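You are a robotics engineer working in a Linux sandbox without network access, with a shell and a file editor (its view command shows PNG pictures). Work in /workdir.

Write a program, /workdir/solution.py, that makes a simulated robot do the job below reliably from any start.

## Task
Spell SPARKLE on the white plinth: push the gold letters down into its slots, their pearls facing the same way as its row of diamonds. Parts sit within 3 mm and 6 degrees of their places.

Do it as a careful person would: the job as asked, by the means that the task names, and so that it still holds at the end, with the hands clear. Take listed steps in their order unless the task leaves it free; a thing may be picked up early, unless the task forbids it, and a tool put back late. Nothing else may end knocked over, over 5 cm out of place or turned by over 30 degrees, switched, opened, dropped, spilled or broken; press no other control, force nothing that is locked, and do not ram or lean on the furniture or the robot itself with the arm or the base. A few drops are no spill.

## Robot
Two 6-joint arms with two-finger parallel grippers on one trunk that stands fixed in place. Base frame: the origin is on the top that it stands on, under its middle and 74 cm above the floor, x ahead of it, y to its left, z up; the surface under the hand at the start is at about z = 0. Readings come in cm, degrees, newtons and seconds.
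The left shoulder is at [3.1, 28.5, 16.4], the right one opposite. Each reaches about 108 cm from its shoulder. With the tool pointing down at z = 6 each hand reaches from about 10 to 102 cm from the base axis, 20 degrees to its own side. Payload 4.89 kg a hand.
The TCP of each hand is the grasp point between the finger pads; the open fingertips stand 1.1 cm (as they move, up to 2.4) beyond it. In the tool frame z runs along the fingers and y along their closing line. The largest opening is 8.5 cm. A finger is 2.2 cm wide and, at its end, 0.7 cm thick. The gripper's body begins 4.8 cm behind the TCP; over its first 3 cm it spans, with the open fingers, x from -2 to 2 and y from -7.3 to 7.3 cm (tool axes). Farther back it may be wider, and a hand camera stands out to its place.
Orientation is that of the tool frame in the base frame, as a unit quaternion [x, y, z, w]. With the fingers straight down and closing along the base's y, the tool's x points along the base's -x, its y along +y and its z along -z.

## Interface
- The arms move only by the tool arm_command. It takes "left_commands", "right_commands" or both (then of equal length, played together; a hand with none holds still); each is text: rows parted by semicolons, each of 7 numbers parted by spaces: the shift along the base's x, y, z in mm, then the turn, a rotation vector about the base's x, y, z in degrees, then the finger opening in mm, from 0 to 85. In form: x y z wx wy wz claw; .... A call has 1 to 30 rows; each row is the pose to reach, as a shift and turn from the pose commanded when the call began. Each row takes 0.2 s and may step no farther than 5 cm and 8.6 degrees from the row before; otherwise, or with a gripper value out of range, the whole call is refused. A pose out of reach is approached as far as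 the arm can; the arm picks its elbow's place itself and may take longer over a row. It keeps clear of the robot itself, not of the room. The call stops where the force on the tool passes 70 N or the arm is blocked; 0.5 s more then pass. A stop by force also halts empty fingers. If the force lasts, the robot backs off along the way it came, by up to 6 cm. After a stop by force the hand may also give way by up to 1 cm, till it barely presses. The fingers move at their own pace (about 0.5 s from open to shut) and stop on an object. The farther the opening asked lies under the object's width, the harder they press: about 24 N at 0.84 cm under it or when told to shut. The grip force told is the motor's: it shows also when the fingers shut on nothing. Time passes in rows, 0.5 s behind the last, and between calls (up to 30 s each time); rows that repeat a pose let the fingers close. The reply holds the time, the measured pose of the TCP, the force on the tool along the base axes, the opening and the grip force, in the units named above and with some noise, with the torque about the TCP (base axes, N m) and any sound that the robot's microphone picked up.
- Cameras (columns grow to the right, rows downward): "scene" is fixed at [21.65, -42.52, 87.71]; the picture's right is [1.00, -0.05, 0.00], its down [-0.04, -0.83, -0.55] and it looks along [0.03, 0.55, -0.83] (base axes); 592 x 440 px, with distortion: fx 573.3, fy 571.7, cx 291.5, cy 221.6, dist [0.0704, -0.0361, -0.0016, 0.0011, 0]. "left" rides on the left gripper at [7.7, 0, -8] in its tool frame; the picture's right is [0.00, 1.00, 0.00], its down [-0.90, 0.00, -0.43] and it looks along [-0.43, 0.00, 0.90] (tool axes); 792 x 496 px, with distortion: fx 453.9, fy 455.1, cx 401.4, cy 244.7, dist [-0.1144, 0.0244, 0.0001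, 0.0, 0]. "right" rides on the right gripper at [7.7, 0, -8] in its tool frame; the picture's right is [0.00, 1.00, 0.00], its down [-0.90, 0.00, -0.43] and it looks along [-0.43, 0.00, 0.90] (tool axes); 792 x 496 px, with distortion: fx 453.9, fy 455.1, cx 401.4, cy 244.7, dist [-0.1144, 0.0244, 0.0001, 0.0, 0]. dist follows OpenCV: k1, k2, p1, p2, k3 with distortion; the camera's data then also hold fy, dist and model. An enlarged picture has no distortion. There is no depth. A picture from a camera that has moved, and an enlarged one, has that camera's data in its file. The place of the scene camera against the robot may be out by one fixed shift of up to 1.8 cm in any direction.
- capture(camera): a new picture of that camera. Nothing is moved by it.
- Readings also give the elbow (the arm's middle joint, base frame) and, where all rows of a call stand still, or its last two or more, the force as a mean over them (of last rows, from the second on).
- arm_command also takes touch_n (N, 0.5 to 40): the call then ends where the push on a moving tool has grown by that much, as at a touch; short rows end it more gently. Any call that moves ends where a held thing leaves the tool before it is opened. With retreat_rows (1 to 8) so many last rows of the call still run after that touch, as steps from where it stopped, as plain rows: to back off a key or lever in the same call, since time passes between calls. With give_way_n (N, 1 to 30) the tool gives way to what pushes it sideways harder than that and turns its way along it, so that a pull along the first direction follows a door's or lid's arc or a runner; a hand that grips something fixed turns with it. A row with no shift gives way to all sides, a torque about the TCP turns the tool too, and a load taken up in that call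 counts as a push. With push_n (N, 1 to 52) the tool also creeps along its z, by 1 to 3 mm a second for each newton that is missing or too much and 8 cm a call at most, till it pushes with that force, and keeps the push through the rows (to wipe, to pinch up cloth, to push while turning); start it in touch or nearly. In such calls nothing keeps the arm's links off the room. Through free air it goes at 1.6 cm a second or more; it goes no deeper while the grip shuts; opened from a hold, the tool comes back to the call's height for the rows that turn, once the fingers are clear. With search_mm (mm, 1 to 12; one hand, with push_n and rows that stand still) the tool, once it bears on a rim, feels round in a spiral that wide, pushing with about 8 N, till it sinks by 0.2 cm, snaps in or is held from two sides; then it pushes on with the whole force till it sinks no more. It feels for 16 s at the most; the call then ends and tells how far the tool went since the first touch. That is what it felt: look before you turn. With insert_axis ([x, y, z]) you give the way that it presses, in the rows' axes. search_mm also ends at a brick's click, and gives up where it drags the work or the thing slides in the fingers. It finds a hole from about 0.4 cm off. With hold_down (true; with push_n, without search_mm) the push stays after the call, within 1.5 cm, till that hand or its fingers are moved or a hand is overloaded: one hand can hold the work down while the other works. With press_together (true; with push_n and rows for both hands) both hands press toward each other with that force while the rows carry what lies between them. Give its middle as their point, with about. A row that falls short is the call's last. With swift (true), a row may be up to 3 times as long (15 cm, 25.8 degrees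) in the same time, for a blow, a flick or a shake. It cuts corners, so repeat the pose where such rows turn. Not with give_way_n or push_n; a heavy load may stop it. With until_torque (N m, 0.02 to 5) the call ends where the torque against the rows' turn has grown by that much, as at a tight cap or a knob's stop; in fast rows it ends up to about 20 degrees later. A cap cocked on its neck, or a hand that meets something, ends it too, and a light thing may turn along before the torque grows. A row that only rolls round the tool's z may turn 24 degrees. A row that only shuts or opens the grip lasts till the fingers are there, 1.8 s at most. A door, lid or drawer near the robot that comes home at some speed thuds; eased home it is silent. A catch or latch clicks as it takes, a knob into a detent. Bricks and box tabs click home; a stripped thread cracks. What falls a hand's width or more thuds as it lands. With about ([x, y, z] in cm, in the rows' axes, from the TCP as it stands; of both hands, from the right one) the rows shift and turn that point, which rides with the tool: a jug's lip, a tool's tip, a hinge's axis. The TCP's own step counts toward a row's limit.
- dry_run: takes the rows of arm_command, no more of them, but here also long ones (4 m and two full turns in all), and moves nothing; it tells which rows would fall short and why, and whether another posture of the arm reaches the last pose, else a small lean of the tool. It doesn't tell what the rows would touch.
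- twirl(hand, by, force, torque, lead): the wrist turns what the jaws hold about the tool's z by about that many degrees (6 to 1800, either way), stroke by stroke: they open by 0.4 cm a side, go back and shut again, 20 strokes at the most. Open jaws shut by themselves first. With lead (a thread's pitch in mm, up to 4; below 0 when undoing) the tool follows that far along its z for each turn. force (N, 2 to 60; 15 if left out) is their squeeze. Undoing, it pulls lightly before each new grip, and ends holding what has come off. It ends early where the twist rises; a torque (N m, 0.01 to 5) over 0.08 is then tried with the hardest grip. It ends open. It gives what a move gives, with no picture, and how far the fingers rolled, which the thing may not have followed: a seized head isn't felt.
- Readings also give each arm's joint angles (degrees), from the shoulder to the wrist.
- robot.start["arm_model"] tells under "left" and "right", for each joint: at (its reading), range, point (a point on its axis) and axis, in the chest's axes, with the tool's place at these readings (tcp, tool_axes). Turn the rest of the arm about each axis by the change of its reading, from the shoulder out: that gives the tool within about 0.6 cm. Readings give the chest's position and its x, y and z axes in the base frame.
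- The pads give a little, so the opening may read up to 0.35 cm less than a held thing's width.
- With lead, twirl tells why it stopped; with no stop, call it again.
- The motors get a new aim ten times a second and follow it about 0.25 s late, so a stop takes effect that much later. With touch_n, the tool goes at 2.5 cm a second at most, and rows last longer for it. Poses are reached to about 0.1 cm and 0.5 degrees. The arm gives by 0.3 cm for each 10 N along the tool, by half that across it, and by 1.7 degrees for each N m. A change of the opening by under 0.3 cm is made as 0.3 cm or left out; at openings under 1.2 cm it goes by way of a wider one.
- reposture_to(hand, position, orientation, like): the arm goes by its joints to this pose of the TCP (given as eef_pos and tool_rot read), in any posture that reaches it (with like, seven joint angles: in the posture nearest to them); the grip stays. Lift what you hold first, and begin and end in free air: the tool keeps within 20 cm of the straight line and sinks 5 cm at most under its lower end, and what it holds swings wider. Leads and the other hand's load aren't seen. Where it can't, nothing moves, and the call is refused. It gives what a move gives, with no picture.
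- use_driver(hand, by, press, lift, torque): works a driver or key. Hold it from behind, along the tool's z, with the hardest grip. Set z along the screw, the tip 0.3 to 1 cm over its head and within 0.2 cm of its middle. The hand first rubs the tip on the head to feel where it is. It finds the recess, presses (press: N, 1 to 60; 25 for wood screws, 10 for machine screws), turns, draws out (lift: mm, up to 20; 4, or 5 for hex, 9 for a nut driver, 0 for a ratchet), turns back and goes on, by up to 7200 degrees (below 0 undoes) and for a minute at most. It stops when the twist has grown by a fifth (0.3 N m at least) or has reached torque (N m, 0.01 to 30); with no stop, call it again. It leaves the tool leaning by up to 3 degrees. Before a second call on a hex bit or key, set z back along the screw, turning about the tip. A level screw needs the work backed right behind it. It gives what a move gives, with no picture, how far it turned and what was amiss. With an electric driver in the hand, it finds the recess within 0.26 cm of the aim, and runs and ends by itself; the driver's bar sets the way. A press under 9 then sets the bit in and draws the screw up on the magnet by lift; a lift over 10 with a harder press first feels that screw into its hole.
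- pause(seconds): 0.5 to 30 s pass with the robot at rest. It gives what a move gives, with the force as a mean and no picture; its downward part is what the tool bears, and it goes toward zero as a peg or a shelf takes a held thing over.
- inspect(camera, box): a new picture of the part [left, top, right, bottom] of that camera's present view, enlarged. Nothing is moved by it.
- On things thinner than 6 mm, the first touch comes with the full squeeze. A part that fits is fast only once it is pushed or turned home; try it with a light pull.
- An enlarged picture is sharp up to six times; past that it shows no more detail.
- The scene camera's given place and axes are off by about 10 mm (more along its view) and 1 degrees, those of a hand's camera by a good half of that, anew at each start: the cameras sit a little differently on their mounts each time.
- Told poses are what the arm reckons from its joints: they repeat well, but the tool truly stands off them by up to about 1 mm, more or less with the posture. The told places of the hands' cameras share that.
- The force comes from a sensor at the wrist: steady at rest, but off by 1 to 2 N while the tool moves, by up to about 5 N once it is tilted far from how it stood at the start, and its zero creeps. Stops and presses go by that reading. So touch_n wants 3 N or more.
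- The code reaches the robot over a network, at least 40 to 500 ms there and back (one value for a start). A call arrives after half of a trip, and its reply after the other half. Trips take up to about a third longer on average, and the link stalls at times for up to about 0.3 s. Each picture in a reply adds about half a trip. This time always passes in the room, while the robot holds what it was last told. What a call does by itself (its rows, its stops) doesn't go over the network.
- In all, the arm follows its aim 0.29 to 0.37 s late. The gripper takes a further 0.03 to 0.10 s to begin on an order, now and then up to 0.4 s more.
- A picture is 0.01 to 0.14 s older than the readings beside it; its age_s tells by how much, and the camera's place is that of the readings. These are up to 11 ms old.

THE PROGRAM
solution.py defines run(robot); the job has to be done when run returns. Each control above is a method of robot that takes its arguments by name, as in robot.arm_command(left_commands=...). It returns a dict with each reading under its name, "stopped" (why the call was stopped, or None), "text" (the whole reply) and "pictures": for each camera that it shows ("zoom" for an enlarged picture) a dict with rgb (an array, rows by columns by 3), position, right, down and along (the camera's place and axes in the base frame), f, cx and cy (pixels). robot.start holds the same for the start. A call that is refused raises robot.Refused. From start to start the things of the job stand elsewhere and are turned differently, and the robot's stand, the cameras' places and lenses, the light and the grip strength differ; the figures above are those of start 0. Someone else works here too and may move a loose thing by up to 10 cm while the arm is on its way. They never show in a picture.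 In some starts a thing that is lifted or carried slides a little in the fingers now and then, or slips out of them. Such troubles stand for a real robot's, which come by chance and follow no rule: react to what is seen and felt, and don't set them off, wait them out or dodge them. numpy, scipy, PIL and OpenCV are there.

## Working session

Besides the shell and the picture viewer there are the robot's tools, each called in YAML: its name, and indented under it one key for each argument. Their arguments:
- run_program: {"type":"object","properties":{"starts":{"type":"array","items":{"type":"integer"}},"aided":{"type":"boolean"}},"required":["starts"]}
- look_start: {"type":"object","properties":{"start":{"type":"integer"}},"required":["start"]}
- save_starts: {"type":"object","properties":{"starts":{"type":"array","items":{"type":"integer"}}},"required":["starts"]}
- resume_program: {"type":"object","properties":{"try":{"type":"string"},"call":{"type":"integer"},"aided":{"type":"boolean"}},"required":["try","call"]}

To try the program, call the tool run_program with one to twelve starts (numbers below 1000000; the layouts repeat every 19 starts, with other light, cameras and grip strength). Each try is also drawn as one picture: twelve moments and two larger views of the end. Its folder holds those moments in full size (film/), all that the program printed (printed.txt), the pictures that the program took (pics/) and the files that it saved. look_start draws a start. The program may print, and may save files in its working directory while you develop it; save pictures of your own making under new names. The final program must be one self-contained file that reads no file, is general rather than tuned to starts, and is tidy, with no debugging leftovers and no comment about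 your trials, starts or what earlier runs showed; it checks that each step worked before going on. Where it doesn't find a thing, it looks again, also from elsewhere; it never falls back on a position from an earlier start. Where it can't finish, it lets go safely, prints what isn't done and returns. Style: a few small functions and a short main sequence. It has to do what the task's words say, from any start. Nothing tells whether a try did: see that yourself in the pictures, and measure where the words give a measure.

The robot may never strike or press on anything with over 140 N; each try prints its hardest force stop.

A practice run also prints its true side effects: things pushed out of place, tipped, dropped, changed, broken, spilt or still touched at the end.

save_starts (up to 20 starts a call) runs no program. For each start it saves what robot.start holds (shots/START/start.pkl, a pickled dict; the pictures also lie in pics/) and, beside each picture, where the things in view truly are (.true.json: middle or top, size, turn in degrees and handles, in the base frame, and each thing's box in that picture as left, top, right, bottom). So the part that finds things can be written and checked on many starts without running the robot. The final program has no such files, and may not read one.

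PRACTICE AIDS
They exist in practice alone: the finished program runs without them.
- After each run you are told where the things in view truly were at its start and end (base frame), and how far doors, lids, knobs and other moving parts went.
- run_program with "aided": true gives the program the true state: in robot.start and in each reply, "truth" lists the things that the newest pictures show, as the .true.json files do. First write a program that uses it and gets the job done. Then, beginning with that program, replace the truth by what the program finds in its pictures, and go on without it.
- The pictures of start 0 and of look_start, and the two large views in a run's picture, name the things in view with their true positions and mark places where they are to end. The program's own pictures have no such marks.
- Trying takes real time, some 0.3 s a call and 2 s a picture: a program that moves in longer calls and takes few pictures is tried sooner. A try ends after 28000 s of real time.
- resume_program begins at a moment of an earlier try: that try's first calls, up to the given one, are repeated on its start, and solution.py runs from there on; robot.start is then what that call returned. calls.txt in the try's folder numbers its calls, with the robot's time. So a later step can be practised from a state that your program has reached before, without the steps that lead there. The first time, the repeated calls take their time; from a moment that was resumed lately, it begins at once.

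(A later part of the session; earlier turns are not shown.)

View /workdir/runs/003_start13/pics/000_scene.png

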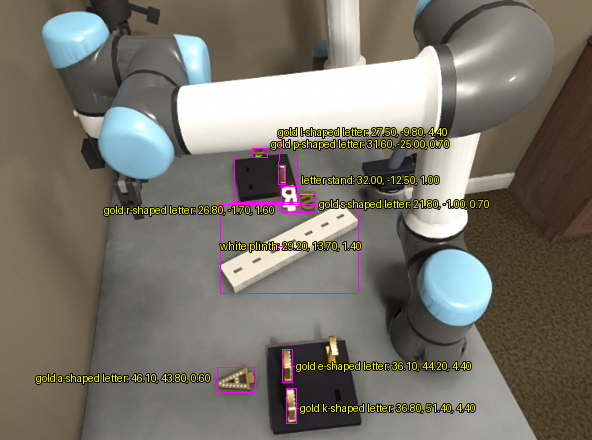

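```bash
cd /workdir; python3 -c "
import json,pickle
for i in [0,19,1,20,2,21,15,34]:
    d=pickle.load(open(f'shots/{i}/start.pkl','rb'))
    print('==',i,d['left_eef_pos'],d['right_eef_pos'],d['pictures']['scene']['position'],[ (c,p['f'],p['cx'],p['cy'],p['dist'],p['rgb'].shape) for c,p in d['pictures'].items()])
    for t in json.load(open(f'shots/{i}/pics/000_scene.true.json'))['things']:
        print('  ',t['name'].replace('gold ','').replace('-shaped letter',''),t['centre'],t['yaw'],t['tilt'])
"; python3 -c "
import pickle,numpy as np,cv2
ims=[pickle.load(open(f'shots/{i}/start.pkl','rb'))['pictures']['scene']['rgb'] for i in range(19,38)]
for k in range(0,20,12):
    s=ims[k:k+12]
    while len(s)<12: s.append(np.zeros_like(ims[0]))
    s=[cv2.putText(cv2.resize(x,(444,330)).copy(),str(19+k+j),(5,25),0,0.9,(255,0,0),2) for j,x in enumerate(s)]
    cv2.imwrite(f'v/m{k}.png',np.vstack([np.hstack(s[:4]),np.hstack(s[4:8]),np.hstack(s[8:])])[:,:,::-1])
"; python3 -c "import mujoco;print(mujoco.__version__)"
```

```text
== 0 [53.08, 18.29, 28.17] [51.58, -22.1, 30.03] [ 21.65 -42.52  87.71] [('scene', 573.3, 291.5, 221.6, array([ 0.0704, -0.0361, -0.0016,  0.0011,  0.    ]), (440, 592, 3)), ('right', 453.9, 401.4, 244.7, array([-1.144e-01,  2.440e-02,  1.000e-04,  0.000e+00,  0.000e+00]), (496, 792, 3)), ('left', 453.9, 401.4, 244.7, array([-1.144e-01,  2.440e-02,  1.000e-04,  0.000e+00,  0.000e+00]), (496, 792, 3))]
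   white plinth [23.1, 14.7, 1.4] -168.0 0
   s [31.5, -15.3, 4.4] -90.0 0
   p [22.5, -16.9, 4.4] -90.0 0
   a [22.0, 50.8, 4.4] -90.0 0
   r [11.9, -8.6, 0.6] 86.0 92
   k [31.0, 52.3, 4.4] -90.0 0
   l [19.0, -3.7, 3.6] -2.0 0
   e [25.4, 37.2, 2.1] -157.0 94
   letter stand [27.0, -12.5, 1.0] -90.0 0
== 19 [53.97, 15.37, 33.74] [51.57, -22.15, 28.48] [26.81 82.64 77.33] [('scene', 494.4, 291.5, 221.6, array([ 0.0704, -0.0361, -0.0016,  0.0011,  0.    ]), (440, 592, 3)), ('right', 453.9, 401.4, 244.7, array([-1.144e-01,  2.440e-02,  1.000e-04,  0.000e+00,  0.000e+00]), (496, 792, 3)), ('left', 453.9, 401.4, 244.7, array([-1.144e-01,  2.440e-02,  1.000e-04,  0.000e+00,  0.000e+00]), (496, 792, 3))]
   white plinth [23.1, 14.7, 1.4] -168.0 0
   s [31.5, -15.3, 4.4] -90.0 0
   p [22.5, -16.9, 4.4] -90.0 0
   a [22.0, 50.8, 4.4] -90.0 0
   r [11.9, -8.6, 0.6] 86.0 92
   k [31.0, 52.3, 4.4] -90.0 0
   l [19.0, -3.7, 3.6] -2.0 0
   e [25.4, 37.2, 2.1] -157.0 94
   letter stand [27.0, -12.5, 1.0] -90.0 0
== 1 [56.71, 17.77, 32.6] [54.56, -23.5, 32.68] [21.79 92.74 75.02] [('scene', 424.3, 291.5, 221.6, array([ 0.0704, -0.0361, -0.0016,  0.0011,  0.    ]), (440, 592, 3)), ('right', 453.9, 401.4, 244.7, array([-1.144e-01,  2.440e-02,  1.000e-04,  0.000e+00,  0.000e+00]), (496, 792, 3)), ('left', 453.9, 401.4, 244.7, array([-1.144e-01,  2.440e-02,  1.000e-04,  0.000e+00,  0.000e+00]), (496, 792, 3))]
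   white plinth [27.7, 14.6, 1.4] 31.0 0
   s [31.5, -15.3, 4.4] -90.0 0
   p [37.3, -22.0, 2.1] -8.0 94
   a [22.5, 49.3, 4.4] -90.0 0
   r [32.7, -1.0, 0.7] -175.0 90
   k [35.8, 60.6, 0.7] -165.0 90
   l [22.5, -9.7, 4.4] -90.0 0
   e [31.3, 33.6, 0.7] 58.0 90
   letter stand [27.0, -12.5, 1.0] -90.0 0
== 20 [63.19, 19.36, 25.97] [51.88, -21.5, 35.07] [ 27.17 100.81  63.05] [('scene', 417.7, 291.5, 221.6, array([ 0.0704, -0.0361, -0.0016,  0.0011,  0.    ]), (440, 592, 3)), ('right', 453.9, 401.4, 244.7, array([-1.144e-01,  2.440e-02,  1.000e-04,  0.000e+00,  0.000e+00]), (496, 792, 3)), ('left', 453.9, 401.4, 244.7, array([-1.144e-01,  2.440e-02,  1.000e-04,  0.000e+00,  0.000e+00]), (496, 792, 3))]
   white plinth [27.7, 14.6, 1.4] 31.0 0
   s [31.5, -15.3, 4.4] -90.0 0
   p [37.3, -22.0, 2.1] -8.0 94
   a [22.5, 49.3, 4.4] -90.0 0
   r [32.7, -1.0, 0.7] -175.0 90
   k [35.8, 60.6, 0.7] -165.0 90
   l [22.5, -9.7, 4.4] -90.0 0
   e [31.3, 33.6, 0.7] 58.0 90
   letter stand [27.0, -12.5, 1.0] -90.0 0
== 2 [62.92, 32.58, 25.93] [58.46, -25.51, 31.68] [-77.89  88.17 121.32] [('scene', 587.4, 291.5, 221.6, array([ 0.0704, -0.0361, -0.0016,  0.0011,  0.    ]), (440, 592, 3)), ('right', 453.9, 401.4, 244.7, array([-1.144e-01,  2.440e-02,  1.000e-04,  0.000e+00,  0.000e+00]), (496, 792, 3)), ('left', 453.9, 401.4, 244.7, array([-1.144e-01,  2.440e-02,  1.000e-04,  0.000e+00,  0.000e+00]), (496, 792, 3))]
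   white plinth [33.8, 22.0, 1.4] -23.0 0
   s [33.9, -25.8, 0.7] -8.0 90
   p [15.9, -20.7, 0.7] -58.0 90
   a [44.0, 37.9, 0.7] 76.0 90
   r [44.1, -13.5, 0.7] 43.0 90
   k [16.2, 49.5, 0.6] 32.0 92
   l [18.7, -8.5, 0.7] -95.0 90
   e [36.5, 43.7, 4.4] -90.0 0
   letter stand [32.0, 46.5, 1.0] -90.0 0
   t [27.5, 42.1, 4.4] -90.0 0
   letter stand [32.0, -12.5, 1.0] -90.0 0
== 21 [61.79, 28.06, 32.83] [54.11, -26.83, 30.6] [31.23 88.79 70.24] [('scene', 432.5, 291.5, 221.6, array([ 0.0704, -0.0361, -0.0016,  0.0011,  0.    ]), (440, 592, 3)), ('right', 453.9, 401.4, 244.7, array([-1.144e-01,  2.440e-02,  1.000e-04,  0.000e+00,  0.000e+00]), (496, 792, 3)), ('left', 453.9, 401.4, 244.7, array([-1.144e-01,  2.440e-02,  1.000e-04,  0.000e+00,  0.000e+00]), (496, 792, 3))]
   white plinth [33.8, 22.0, 1.4] -23.0 0
   s [33.9, -25.8, 0.7] -8.0 90
   p [15.9, -20.7, 0.7] -58.0 90
   a [44.0, 37.9, 0.7] 76.0 90
   r [44.1, -13.5, 0.7] 43.0 90
   k [16.2, 49.5, 0.6] 32.0 92
   l [18.7, -8.5, 0.7] -95.0 90
   e [36.5, 43.7, 4.4] -90.0 0
   letter stand [32.0, -12.5, 1.0] -90.0 0
== 15 [33.82, 75.31, 30.62] [51.32, -28.18, 27.14] [ 26.8  -36.36  99.04] [('scene', 587.4, 291.5, 221.6, array([ 0.0704, -0.0361, -0.0016,  0.0011,  0.    ]), (440, 592, 3)), ('right', 453.9, 401.4, 244.7, array([-1.144e-01,  2.440e-02,  1.000e-04,  0.000e+00,  0.000e+00]), (496, 792, 3)), ('left', 453.9, 401.4, 244.7, array([-1.144e-01,  2.440e-02,  1.000e-04,  0.000e+00,  0.000e+00]), (496, 792, 3))]
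   white plinth [20.4, 27.9, 1.4] -9.0 0
   s [31.5, -10.3, 4.4] -90.0 0
   p [22.4, 4.0, 0.7] 165.0 90
   a [18.1, 37.9, 0.7] -27.0 90
   r [31.5, -3.1, 4.4] -90.0 0
   k [36.3, 65.3, 0.7] 141.0 90
   l [22.5, -4.7, 4.4] -90.0 0
   e [40.9, 47.8, 2.1] -179.0 94
   letter stand [27.0, 51.5, 1.0] -90.0 0
   t [22.5, 47.1, 4.4] -90.0 0
   letter stand [27.0, -7.5, 1.0] -90.0 0
== 34 [21.63, 105.1, 33.39] [51.31, -28.2, 27.19] [ 11.35 -38.2  101.61] [('scene', 587.4, 291.5, 221.6, array([ 0.0704, -0.0361, -0.0016,  0.0011,  0.    ]), (440, 592, 3)), ('right', 453.9, 401.4, 244.7, array([-1.144e-01,  2.440e-02,  1.000e-04,  0.000e+00,  0.000e+00]), (496, 792, 3)), ('left', 453.9, 401.4, 244.7, array([-1.144e-01,  2.440e-02,  1.000e-04,  0.000e+00,  0.000e+00]), (496, 792, 3))]
   white plinth [20.4, 27.9, 1.4] -9.0 0
   s [31.5, -10.3, 4.4] -90.0 0
   p [22.4, 4.0, 0.7] 165.0 90
   a [18.1, 37.9, 0.7] -27.0 90
   r [31.5, -3.1, 4.4] -90.0 0
   k [36.3, 65.3, 0.7] 141.0 90
   l [22.5, -4.7, 4.4] -90.0 0
   e [40.9, 47.8, 2.1] -179.0 94
   letter stand [27.0, -7.5, 1.0] -90.0 0
3.10.0
```

```bash
mkdir -p /workdir/dev; cd /workdir; cat > dev/basic.py <<'EOF'
import numpy as np, cv2, pickle, time
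from scipy.spatial.transform import Rotation as Rot
def pose(p,R):
    T=np.eye(4);T[:3,:3]=R;T[:3,3]=p;return T
def rv(v): return Rot.from_rotvec(v,degrees=True).as_matrix()
DOWN=np.diag([-1.,1,-1])
CAM=pose([7.7,0,-8],np.array([[0,1,0],[-.903,0,-.43],[-.43,0,.903]]).T)
class B:
    def __init__(s,robot):
        s.r=robot; s.last=robot.start; s.cmd={h:s.T(h) for h in('left','right')}; s.claw={'left':85,'right':85}; s.log=[]
    def T(s,h): return pose(s.last[h+'_eef_pos'],Rot.from_quat(s.last[h+'_tool_rot']).as_matrix())
    def go(s,h,T,claw=None,step=4.,**kw):
        if claw is not None: s.claw[h]=claw
        while True:
            A=s.cmd[h]; d=T[:3,3]-A[:3,3]; w=Rot.from_matrix(T[:3,:3]@A[:3,:3].T).as_rotvec(degrees=True)
            n=int(max(1,np.ceil(np.linalg.norm(d)/step),np.ceil(np.linalg.norm(w)/8)))
            m=min(n,28); ks=list(range(1,m+1))+([] if kw else [m,m])
            rows='; '.join(' '.join('%.2f'%x for x in [*(d*10*k/n),*(w*k/n),s.claw[h]]) for k in ks)
            s.last=s.r.arm_command(**{h+'_commands':rows},**kw)
            s.cmd[h]=pose(A[:3,3]+d*m/n,rv(w*m/n)@A[:3,:3])
            e=np.linalg.norm(s.T(h)[:3,3]-s.cmd[h][:3,3])
            print(h,'t',s.last['t'],'pos',s.last[h+'_eef_pos'],'err %.2f'%e,s.last['stopped'],'F',s.last[h+'_contact_force'],'open',s.last[h+'_opening'],s.last[h+'_grasp_force'],'q',s.last[h+'_joint angles'],list(s.last['pictures']))
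            if s.last['stopped'] or e>.6:
                print(s.last['text']); s.cmd[h]=s.T(h); return False
            if m==n: return True
    def cam_at(s,target,dist,az,el,roll=0):
        "tool pose with the camera looking at target; az: heading of the view, el: degrees below level"
        R=rv([0,0,az])@rv([0,el-64.5,0])@DOWN@CAM[:3,:3]@rv([0,0,roll])
        return pose(np.array(target)-dist*R[:,2],R)@np.linalg.inv(CAM)
    def snap(s,cam,name,box=None):
        r=s.r.capture(camera=cam) if box is None else s.r.inspect(camera=cam,box=box)
        p=r['pictures'][cam if box is None else 'zoom']
        s.log.append(dict(name=name,cam=cam,box=box,pic=p,read={k:v for k,v in r.items() if k!='pictures'}))
        cv2.imwrite(name+'.png',p['rgb'][:,:,::-1]); return r
    def done(s): pickle.dump(s.log,open('log.pkl','wb'))
EOF
cat dev/basic.py > solution.py; cat >> solution.py <<'EOF'
def run(robot):
    b=B(robot)
    b.go('right',b.cam_at([27,-10,0],42,0,80)); print(b.last['text'])
    r=b.snap('right','a0'); print(r['text'])
    b.go('right',b.cam_at([25,-16.9,4],22,60,50)); b.snap('right','a1')
    r=b.snap('right','a1z',[300,150,500,350]); print(r['text'],{k:(v if k!='rgb' else v.shape) for k,v in r['pictures']['zoom'].items()})
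    b.go('right',b.cam_at([11.9,-8.6,1],22,60,88)); b.snap('right','a2'); b.snap('right','a2z',[290,135,510,355])
    b.go('right',b.cam_at([19,-3.7,3],22,60,50)); b.snap('right','a3'); b.snap('right','a3z',[290,135,510,355])
    b.go('right',b.cam_at([23,14.7,2],35,90,55)); b.snap('right','a4'); b.snap('right','a4z',[290,175,510,315])
    b.go('right',pose([45,-20,30],DOWN))
    b.go('left',b.cam_at([23,14.7,2],35,-70,55)); b.snap('left','b0'); b.snap('left','b0z',[290,175,510,315])
    b.go('left',b.cam_at([27,45,2],35,0,90)); b.snap('left','b1'); b.snap('left','b1z',[250,140,550,340])
    b.snap('scene','c0'); r=b.snap('scene','c0z',[200,150,400,300]);print({k:(v if k!='rgb' else v.shape) for k,v in r['pictures']['zoom'].items()})
    print(robot.dry_run(left_commands='-150 0 -150 0 0 0 85')['text'])
    b.done()
EOF
```

```text
(no output)
```

run_program:
  starts: [0]
  aided: true

```text
start 0: the program ran to its end; ended at 33 s after 24 calls; force stops 0; side effects: none; picture: runs/004_start0/film.png
truly, at the start (base frame, cm): white plinth middle [23.1, 14.7, 1.4], turned -168.0 degrees; gold s-shaped letter middle [31.5, -15.3, 4.4], turned -90.0 degrees; gold p-shaped letter middle [22.5, -16.9, 4.4], turned -90.0 degrees; gold a-shaped letter middle [22.0, 50.8, 4.4], turned -90.0 degrees; gold r-shaped letter middle [11.9, -8.6, 0.6], turned 86.0 degrees; gold k-shaped letter middle [31.0, 52.3, 4.4], turned -90.0 degrees; gold l-shaped letter middle [19.0, -3.7, 3.6], turned -2.0 degrees; gold e-shaped letter middle [25.4, 37.2, 2.1], turned -157.0 degrees; letter stand middle [27.0, -12.5, 1.0], turned -90.0 degrees
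truly, at the end (base frame, cm): white plinth middle [23.1, 14.7, 1.4], turned -168.0 degrees; gold s-shaped letter middle [31.5, -15.3, 4.4], turned -90.0 degrees; gold p-shaped letter middle [22.5, -16.9, 4.4], turned -90.0 degrees; gold a-shaped letter middle [22.0, 50.8, 4.4], turned -90.0 degrees; gold r-shaped letter middle [11.9, -8.6, 0.6], turned 86.0 degrees; gold k-shaped letter middle [31.0, 52.3, 4.4], turned -90.0 degrees; gold l-shaped letter middle [19.0, -3.7, 3.6], turned -2.0 degrees; gold e-shaped letter middle [25.4, 37.2, 2.1], turned -157.0 degrees; gold t-shaped letter middle [22.0, 43.6, 4.4], turned -90.0 degrees; letter stand middle [26.5, 47.9, 1.0], turned -90.0 degrees; letter stand middle [27.0, -12.5, 1.0], turned -90.0 degrees

left_eef_pos: [53.08, 18.29, 28.16]
left_tool_rot: [-0.001, 1.0, 0.001, -0.001]
left_contact_force: [0.0, 0.0, 0.0]
left_mean force: [0.03, -0.04, -0.01]
left_torque: [0.0, -0.01, 0.01]
left_opening: 8.51
left_grasp_force: 0.1
left_joint angles: [12.0, 3.2, 0.0, 96.2, 99.3, 90.0, 12.2]
left_elbow: [8.2, 40.8, 58.81]
right_eef_pos: [25.0, -10.02, 31.62]
right_tool_rot: [0.001, 0.991, 0.0, -0.134]
right_contact_force: [-0.2, 0.4, -0.3]
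right_mean force: [-0.91, 0.67, -0.37]
right_torque: [-0.04, 0.01, 0.02]
right_opening: 8.51
right_grasp_force: 0.0
right_joint angles: [32.4, -14.1, 0.0, 104.7, 77.5, 81.8, 31.5]
right_elbow: [-3.1, -46.99, 57.6]
right joints allow a turn about the tool's z of: [140.0, -200.0]
chest position: [-0.03, -0.02, 16.39]
chest axes: [[1.0, 0.0, 0.0], [0.0, 1.0, 0.0], [0.0, 0.0, 1.0]]
taken
right t 6.6 pos [22.71, -20.94, 15.03] err 0.05 None F [-0.3, -0.7, 0.4] open 8.51 0.0 q [9.4, -49.6, 0.0, 150.1, 109.8, 78.9, -49.7] []
2.47 times; it has an f, cx and cy of its own {'position': array([ 18.06, -29.13,  20.83]), 'right': array([-8.662e-01,  4.997e-01, -1.000e-04]), 'down': array([0.3827, 0.6634, 0.643 ]), 'along': array([ 0.3215,  0.5569, -0.7659]), 'f': 1120.8, 'cx': 399.5, 'cy': 235.7, 'age_s': 0.055, 'rgb': (498, 792, 3)}
right t 10.1 pos [13.44, -5.86, 12.57] err 0.05 None F [-0.1, 1.2, -0.7] open 8.51 0.1 q [57.7, 1.9, 0.0, 119.0, 97.4, 90.9, -2.2] []
right t 13.5 pos [16.65, -7.72, 14.07] err 0.04 None F [0.1, -0.3, 0.6] open 8.51 0.0 q [48.8, -22.3, 0.0, 144.2, 136.3, 87.3, -11.0] []
right t 17.0 pos [23.0, 3.55, 24.07] err 0.01 None F [-0.2, -0.4, 0.2] open 8.51 0.1 q [50.4, -5.9, 0.0, 113.8, 115.3, 84.1, -39.3] []
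right t 21.9 pos [44.99, -20.03, 29.99] err 0.03 None F [-0.5, 0.3, 0.1] open 8.51 0.1 q [12.0, -8.4, 0.0, 104.6, 96.1, 90.0, 11.8] []
left t 25.0 pos [19.2, 25.14, 24.03] err 0.05 None F [0.1, 0.2, 0.9] open 8.51 0.0 q [-1.7, -59.3, 0.0, 135.6, 79.1, 80.9, -71.5] []
left t 29.5 pos [30.5, 45.0, 26.45] err 0.03 None F [1.0, -1.0, 0.0] open 8.51 0.0 q [-27.3, -21.8, 0.0, 117.2, 72.3, 101.5, -24.9] []
{'position': array([ 21.65, -42.52,  87.71]), 'right': array([ 0.9986, -0.0532,  0.    ]), 'down': array([-0.0443, -0.831 , -0.5544]), 'along': array([ 0.0295,  0.5537, -0.8322]), 'f': 1694.0, 'cx': 271.0, 'cy': 211.8, 'age_s': 0.029, 'rgb': (444, 592, 3)}
left hand would fall short: row 1 (row 1: the arm would meet the robot's body; short by 6.1 cm and 0.0 degrees; no clear posture reaches the last pose from here)
```

```bash
cd /workdir; ls -R runs/004_start0 | head -80; cat runs/004_start0/calls.txt | cut -c1-200 | head; head -30 runs/004_start0/printed.txt | cut -c1-300
```

```text
runs/004_start0:
a0.png
a1.png
a1z.png
a2.png
a2z.png
a3.png
a3z.png
a4.png
a4z.png
b0.png
b0z.png
b1.png
b1z.png
c0.png
c0z.png
calls.txt
film
film.png
log.pkl
pics
printed.txt
solution.py

runs/004_start0/film:
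00_0s.png
01_7s.png
02_7s.png
03_13s.png
04_13s.png
05_22s.png
06_22s.png
07_29s.png
08_29s.png
09_31s.png
10_31s.png
11_33s.png

runs/004_start0/pics:
000_left.json
000_left.png
000_right.json
000_right.png
000_scene.json
000_scene.png
002_right.json
002_right.png
005_right.json
005_right.png
006_zoom.json
006_zoom.png
008_right.json
008_right.png
009_zoom.json
009_zoom.png
012_right.json
012_right.png
013_zoom.json
013_zoom.png
015_right.json
015_right.png
016_zoom.json
016_zoom.png
020_left.json
020_left.png
021_zoom.json
021_zoom.png
024_left.json
024_left.png
025_zoom.json
025_zoom.png
026_scene.json
026_scene.png
027_zoom.json
027_zoom.png
1 2.8 s arm_command
2 3.2 s capture
3 6.6 s arm_command
4 6.9 s capture
5 7.6 s inspect
6 10.1 s arm_command
7 10.4 s capture
8 11.0 s inspect
9 13.5 s arm_command
10 13.8 s capture
right t 2.8 pos [25.0, -10.02, 31.62] err 0.03 None F [-0.2, 0.4, -0.3] open 8.51 0.0 q [32.4, -14.1, 0.0, 104.7, 77.5, 81.8, 31.5] []
t: 2.8
left_eef_pos: [53.08, 18.29, 28.16]
left_tool_rot: [-0.001, 1.0, 0.001, -0.001]
left_contact_force: [0.0, 0.0, 0.0]
left_mean force: [0.03, -0.04, -0.01]
left_torque: [0.0, -0.01, 0.01]
left_opening: 8.51
left_grasp_force: 0.1
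left_joint angles: [12.0, 3.2, 0.0, 96.2, 99.3, 90.0, 12.2]
left_elbow: [8.2, 40.8, 58.81]
right_eef_pos: [25.0, -10.02, 31.62]
right_tool_rot: [0.001, 0.991, 0.0, -0.134]
right_contact_force: [-0.2, 0.4, -0.3]
right_mean force: [-0.91, 0.67, -0.37]
right_torque: [-0.04, 0.01, 0.02]
right_opening: 8.51
right_grasp_force: 0.0
right_joint angles: [32.4, -14.1, 0.0, 104.7, 77.5, 81.8, 31.5]
right_elbow: [-3.1, -46.99, 57.6]
right joints allow a turn about the tool's z of: [140.0, -200.0]
chest position: [-0.03, -0.02, 16.39]
chest axes: [[1.0, 0.0, 0.0], [0.0, 1.0, 0.0], [0.0, 0.0, 1.0]]
taken
right t 6.6 pos [22.71, -20.94, 15.03] err 0.05 None F [-0.3, -0.7, 0.4] open 8.51 0.0 q [9.4, -49.6, 0.0, 150.1, 109.8, 78.9, -49.7] []
2.47 times; it has an f, cx and cy of its own {'position': array([ 18.06, -29.13,  20.83]), 'right': array([-8.662e-01,  4.997e-01, -1.000e-04]), 'down': array([0.3827, 0.6634, 0.643 ]), 'along': array([ 0.3215,  0.5569, -0.7659]), 'f': 1120.8, 'cx': 399.5, 'cy': 235.7, 'age_s': 0.055, 'rgb': (498, 
right t 10.1 pos [13.44, -5.86, 12.57] err 0.05 None F [-0.1, 1.2, -0.7] open 8.51 0.1 q [57.7, 1.9, 0.0, 119.0, 97.4, 90.9, -2.2] []
right t 13.5 pos [16.65, -7.72, 14.07] err 0.04 None F [0.1, -0.3, 0.6] open 8.51 0.0 q [48.8, -22.3, 0.0, 144.2, 136.3, 87.3, -11.0] []
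right t 17.0 pos [23.0, 3.55, 24.07] err 0.01 None F [-0.2, -0.4, 0.2] open 8.51 0.1 q [50.4, -5.9, 0.0, 113.8, 115.3, 84.1, -39.3] []
right t 21.9 pos [44.99, -20.03, 29.99] err 0.03 None F [-0.5, 0.3, 0.1] open 8.51 0.1 q [12.0, -8.4, 0.0, 104.6, 96.1, 90.0, 11.8] []
```

View /workdir/runs/004_start0/film.png

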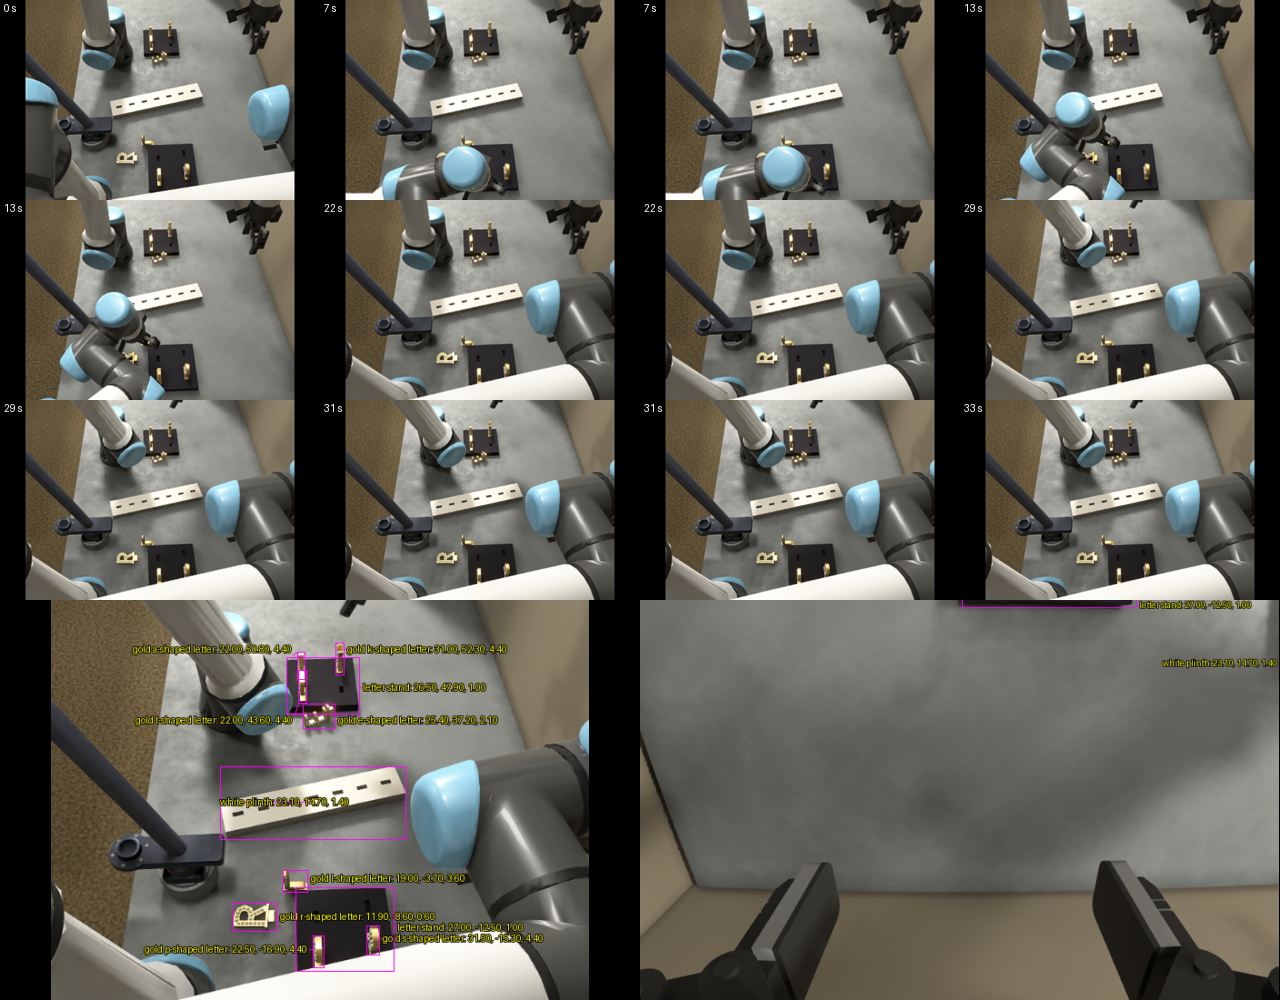

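```bash
cd /workdir; cat > dev/mont.py <<'EOF'
import sys,cv2,numpy as np
def mont(ims,out,cols=2,w=792,labels=None):
    h=max(int(i.shape[0]*w/i.shape[1]) for i in ims); h=min(h,int(w*1.0))
    cells=[]
    for k,i in enumerate(ims):
        s=min(w/i.shape[1],h/i.shape[0]); j=cv2.resize(i,None,fx=s,fy=s,interpolation=cv2.INTER_AREA if s<1 else cv2.INTER_CUBIC) if abs(s-1)>1e-3 else i
        c=np.zeros((h,w,3),np.uint8); j=j[:h,:w]; c[:j.shape[0],:j.shape[1]]=j if j.ndim==3 else j[...,None]
        if labels: cv2.putText(c,str(labels[k]),(4,18),0,.55,(0,255,0),1,cv2.LINE_AA)
        cells.append(c)
    while len(cells)%cols: cells.append(np.zeros_like(cells[0]))
    cv2.imwrite(out,np.vstack([np.hstack(cells[r:r+cols]) for r in range(0,len(cells),cols)]))
if __name__=='__main__':
    cols,w=int(sys.argv[1]),int(sys.argv[2]); fs=sys.argv[3:]
    mont([cv2.imread(f) for f in fs],'/workdir/v/m.png',cols,w,[f.split('/')[-1] for f in fs])
EOF
cd runs/004_start0; python3 ../../dev/mont.py 2 792 a0.png a1.png a1z.png a2z.png a3z.png a4.png; cp ../../v/m.png ../../v/m1.png;  python3 ../../dev/mont.py 2 792 a4z.png b0.png b0z.png b1.png b1z.png c0z.png; python3 -c "
import pickle
for e in pickle.load(open('log.pkl','rb')): print(e['name'],e['box'],e['pic']['rgb'].shape,e['pic']['f'],e['pic']['cx'],e['pic']['cy'])
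print(e['read'].keys()); print(e['read']['truth'])"
```

```text
a0 None (496, 792, 3) 453.9 401.4 244.7
a1 None (496, 792, 3) 453.9 401.4 244.7
a1z [300, 150, 500, 350] (498, 792, 3) 1120.8 399.5 235.7
a2 None (496, 792, 3) 453.9 401.4 244.7
a2z [290, 135, 510, 355] (498, 792, 3) 1016.7 399.2 248.4
a3 None (496, 792, 3) 453.9 401.4 244.7
a3z [290, 135, 510, 355] (498, 792, 3) 1016.7 399.2 248.4
a4 None (496, 792, 3) 453.9 401.4 244.7
a4z [290, 175, 510, 315] (498, 792, 3) 1604.1 400.8 247.9
b0 None (496, 792, 3) 453.9 401.4 244.7
b0z [290, 175, 510, 315] (498, 792, 3) 1604.1 400.8 247.9
b1 None (496, 792, 3) 453.9 401.4 244.7
b1z [250, 140, 550, 340] (498, 792, 3) 1112.8 399.5 261.0
c0 None (440, 592, 3) 573.3 291.5 221.6
c0z [200, 150, 400, 300] (444, 592, 3) 1694.0 271.0 211.8
dict_keys(['stopped', 'text', '2.95 times; it has an f, cx and cy of its own', 'truth'])
[{'name': 'white plinth', 'centre': [23.1, 14.7, 1.4], 'size': [36.0, 7.0, 2.8], 'yaw': -168.0, 'tilt': 0, 'foot_top_z': [0.0, 2.8]}, {'name': 'gold s-shaped letter', 'centre': [31.5, -15.3, 4.4], 'size': [4.4, 1.4, 7.2], 'yaw': -90.0, 'tilt': 0, 'foot_top_z': [0.9, 8.0]}, {'name': 'gold p-shaped letter', 'centre': [22.5, -16.9, 4.4], 'size': [4.4, 1.4, 7.2], 'yaw': -90.0, 'tilt': 0, 'foot_top_z': [0.9, 8.0]}, {'name': 'gold a-shaped letter', 'centre': [22.0, 50.8, 4.4], 'size': [4.4, 1.4, 7.2], 'yaw': -90.0, 'tilt': 0, 'foot_top_z': [0.9, 8.0]}, {'name': 'gold r-shaped letter', 'centre': [11.9, -8.6, 0.6], 'size': [4.4, 1.4, 7.2], 'yaw': 86.0, 'tilt': 92, 'foot_top_z': [-0.2, 1.5]}, {'name': 'gold k-shaped letter', 'centre': [31.0, 52.3, 4.4], 'size': [4.4, 1.4, 7.2], 'yaw': -90.0, 'tilt': 0, 'foot_top_z': [0.9, 8.0]}, {'name': 'gold l-shaped letter', 'centre': [19.0, -3.7, 3.6], 'size': [4.4, 1.4, 7.2], 'yaw':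 -2.0, 'tilt': 0, 'foot_top_z': [0.0, 7.2]}, {'name': 'gold e-shaped letter', 'centre': [25.4, 37.2, 2.1], 'size': [4.4, 1.4, 7.2], 'yaw': -157.0, 'tilt': 94, 'foot_top_z': [-0.3, 4.5]}, {'name': 'gold t-shaped letter', 'centre': [22.0, 43.6, 4.4], 'size': [4.4, 1.4, 7.2], 'yaw': -90.0, 'tilt': 0, 'foot_top_z': [0.9, 8.0]}, {'name': 'letter stand', 'centre': [26.5, 47.9, 1.0], 'size': [15.6, 16.0, 2.0], 'yaw': -90.0, 'tilt': 0, 'foot_top_z': [0.0, 2.1]}, {'name': 'letter stand', 'centre': [27.0, -12.5, 1.0], 'size': [15.6, 16.0, 2.0], 'yaw': -90.0, 'tilt': 0, 'foot_top_z': [0.0, 2.1]}]
```

View /workdir/v/m1.png

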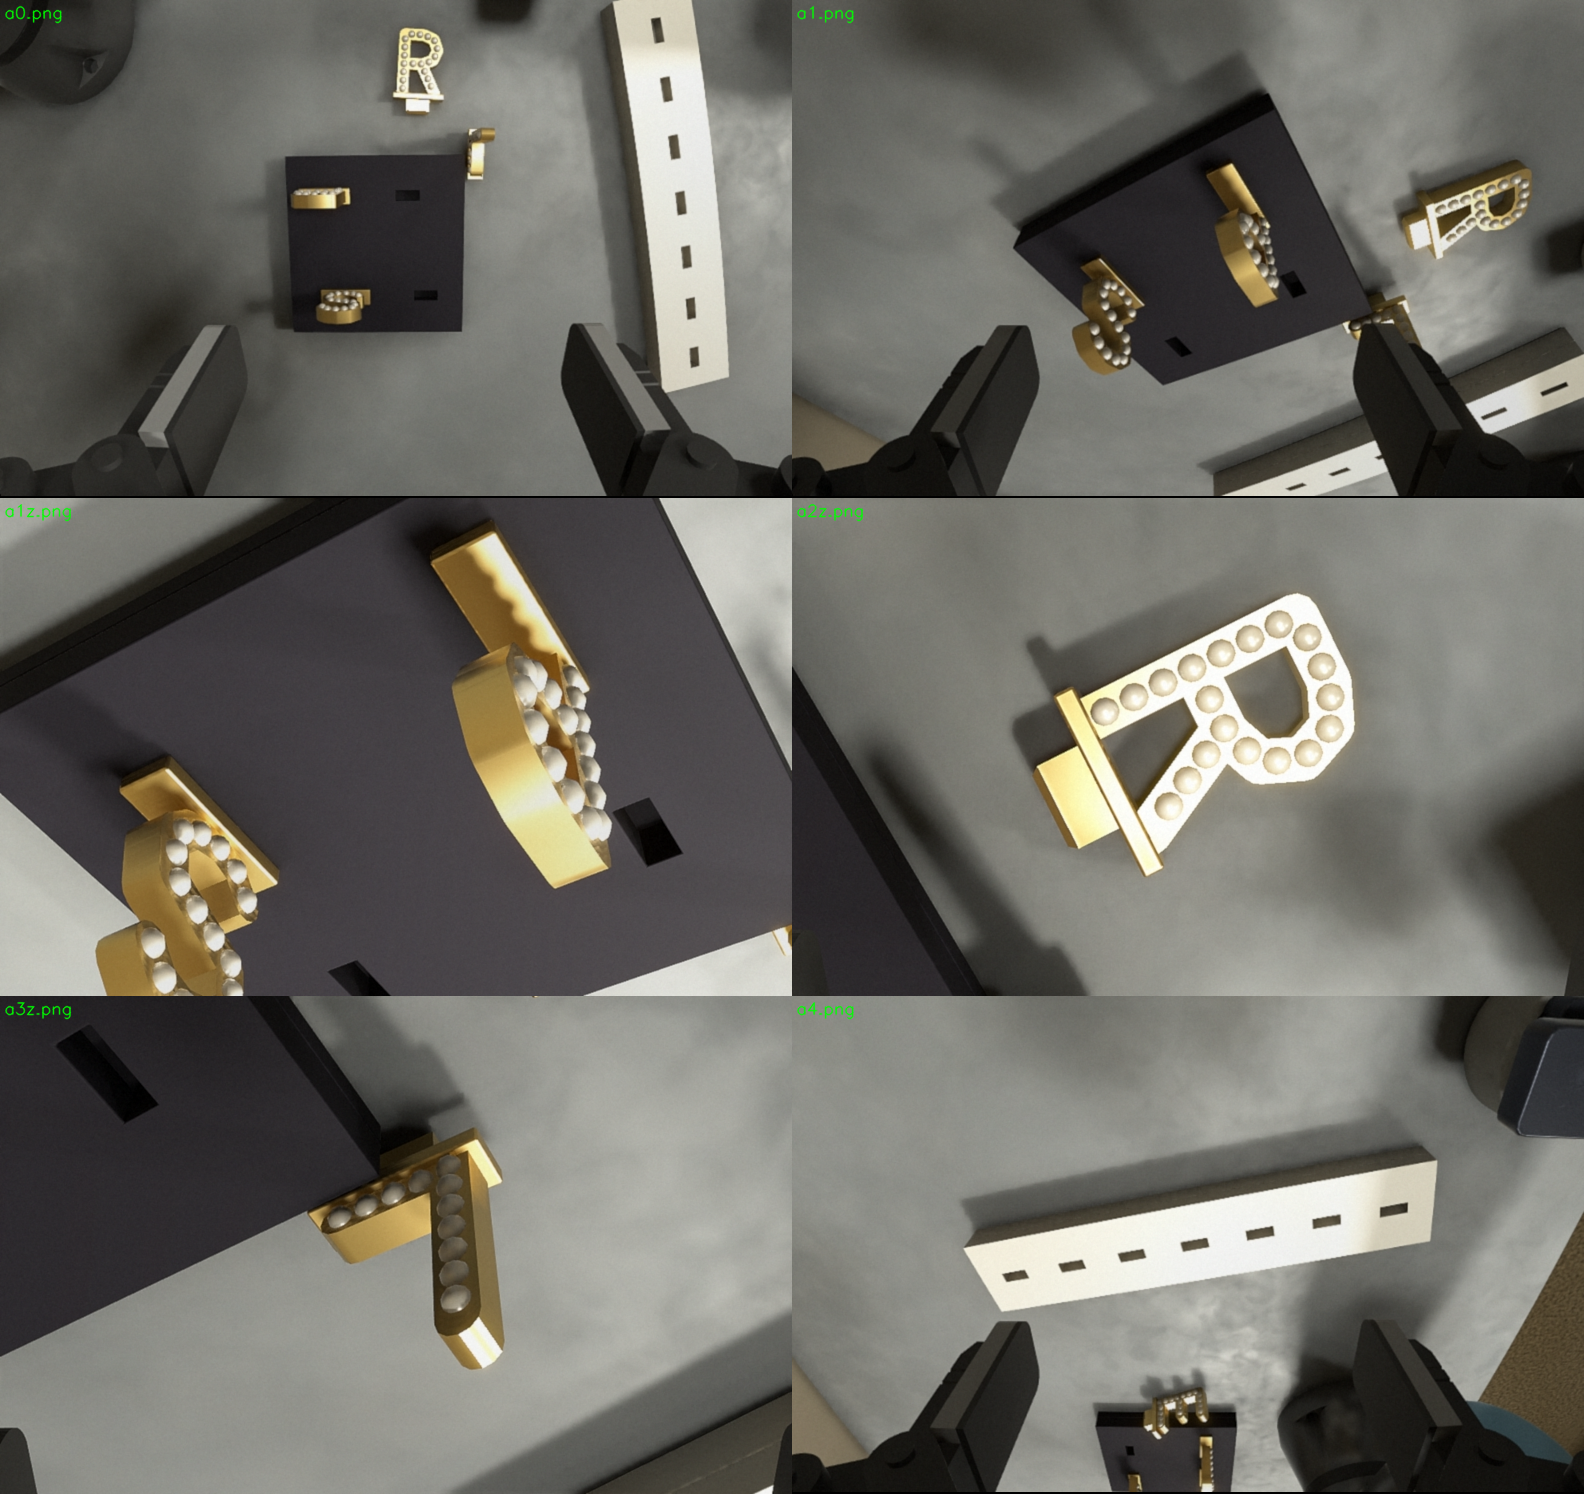

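View /workdir/v/m.png

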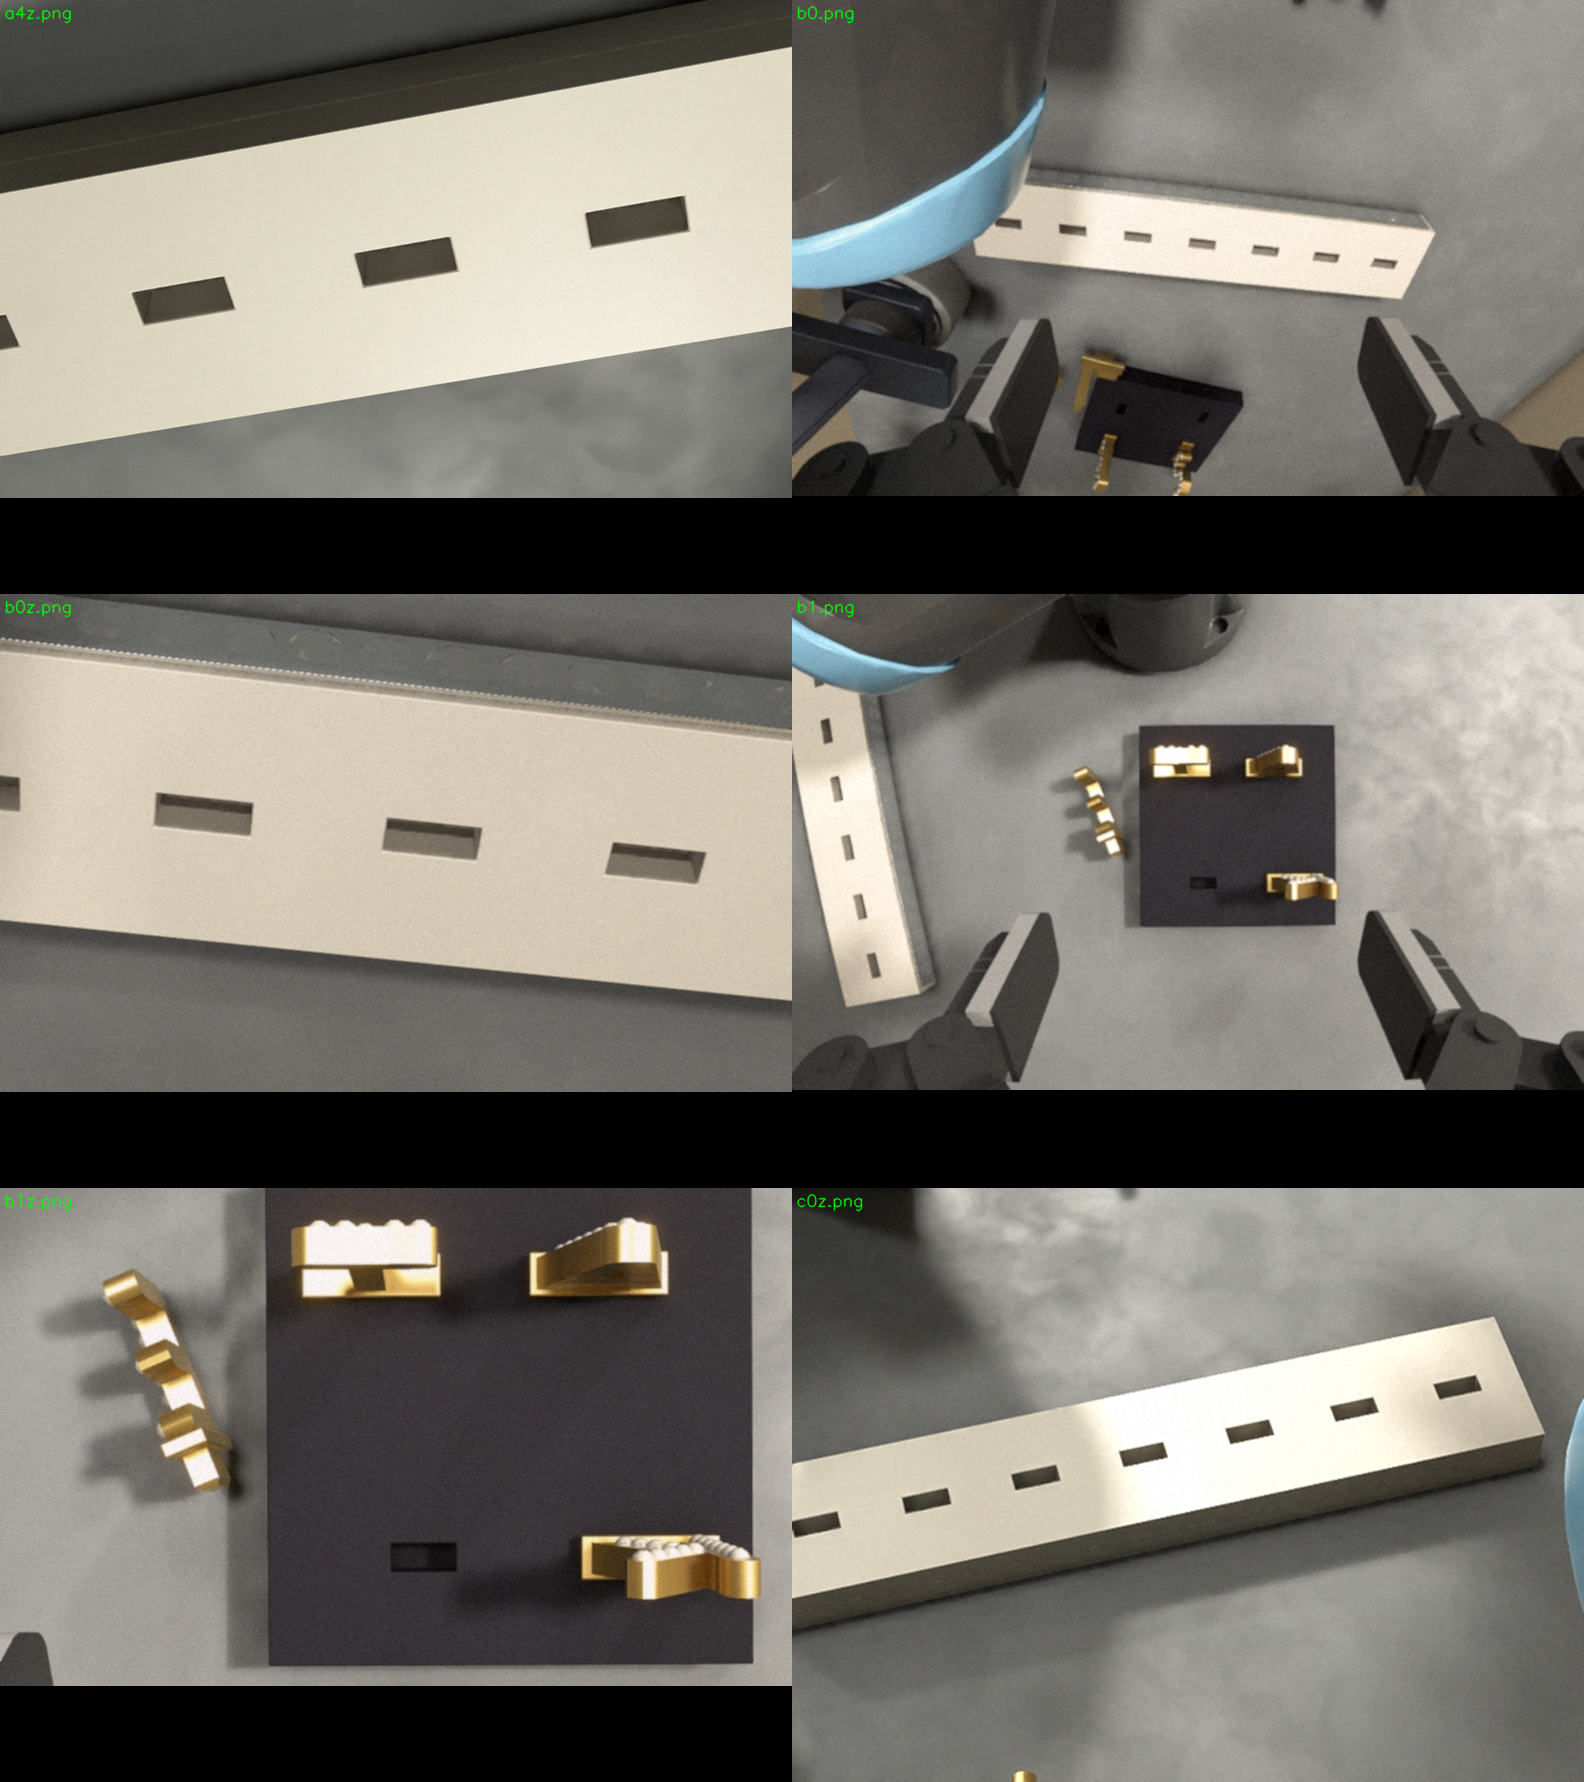

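```bash
cd /workdir; cat > dev/walls.py <<'EOF'
import pickle,numpy as np,cv2,sys
sys.path.insert(0,'dev'); from mont import mont
def proj(p,P):
    R=np.array([p['right'],p['down'],p['along']]); c=(P-p['position'])@R.T
    x=c[...,:2]/np.maximum(c[...,2:],1e-3); r=(x**2).sum(-1,keepdims=True); d=p['dist']
    uv=x*(1+d[0]*r+d[1]*r*r)*[p['f'],p['fy']]+[p['cx'],p['cy']]; uv[r[...,0]>1.6]=-9
    return uv
ims=[]
for i in [0,3,5,9,15,16]:
    d=pickle.load(open(f'shots/{i}/start.pkl','rb'))
    X,Y=np.meshgrid(np.arange(85,-25,-.4),np.arange(130,-85,-.4),indexing='ij'); P=np.stack([X,Y,0*X],-1)
    out=np.zeros(X.shape+(3,),np.uint8)
    for c in ['scene','left','right']:
        p=d['pictures'][c]; uv=proj(p,P).astype('f4'); im=cv2.remap(p['rgb'],uv[...,0],uv[...,1],1)
        m=(im.sum(-1)>0)&((c=='scene')|(uv[...,1]<400)); out[m]=im[m]
    for x in range(-20,81,10): out[int((85-x)/.4),::4]=(255,0,0) if x else (0,255,0)
    for y in range(-80,121,10): out[::4,int((130-y)/.4)]=(255,0,0) if y else (0,255,0)
    ims.append(out[:,:,::-1])
mont(ims,'v/m.png',2,780,[0,3,5,9,15,16])
for i in range(19):
    d=pickle.load(open(f'shots/{i}/start.pkl','rb')); p=d['pictures']['right']
    X,Y=np.meshgrid(np.arange(40,90,.25),np.arange(-80,0,.25),indexing='ij'); uv=proj(p,np.stack([X,Y,0*X],-1)).astype('f4')
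    im=cv2.remap(cv2.GaussianBlur(p['rgb'],(0,0),1.5),uv[...,0],uv[...,1],1).astype(float)+1; s=(im[...,0]-im[...,2])/im.sum(-1)
    j=int((p['position'][1]+80)*4); a=s[:,j]; gx=a[4:]-a[:-4]
    k=int((60-40)*4); b=s[k,:]; ok=im[k,:,0]>1; gy=(b[:-4]-b[4:])*ok[:-4]
    print(i,'wall x',40+.25*(np.argmax(gx[:170])+2),'wall y',-80+.25*(np.argmax(gy)+2),round(gy.max(),2))
EOF
python3 dev/walls.py
```

```text
0 wall x 69.25 wall y -57.25 0.08
1 wall x 69.25 wall y -57.75 0.09
2 wall x 73.75 wall y -58.75 0.1
3 wall x 68.75 wall y -61.75 0.2
4 wall x 74.0 wall y -58.5 0.2
5 wall x 69.75 wall y -12.75 0.01
6 wall x 73.75 wall y -58.75 0.08
7 wall x 74.75 wall y -36.5 0.01
8 wall x 75.0 wall y -33.5 0.02
9 wall x 74.5 wall y -45.0 0.02
10 wall x 74.5 wall y -57.75 0.1
11 wall x 74.5 wall y -53.0 0.08
12 wall x 74.25 wall y -57.75 0.09
13 wall x 74.25 wall y -58.0 0.09
14 wall x 74.5 wall y -53.0 0.11
15 wall x 68.75 wall y -53.25 0.21
16 wall x 73.75 wall y -62.75 0.1
17 wall x 69.0 wall y -52.0 0.27
18 wall x 73.75 wall y -57.5 0.11
```

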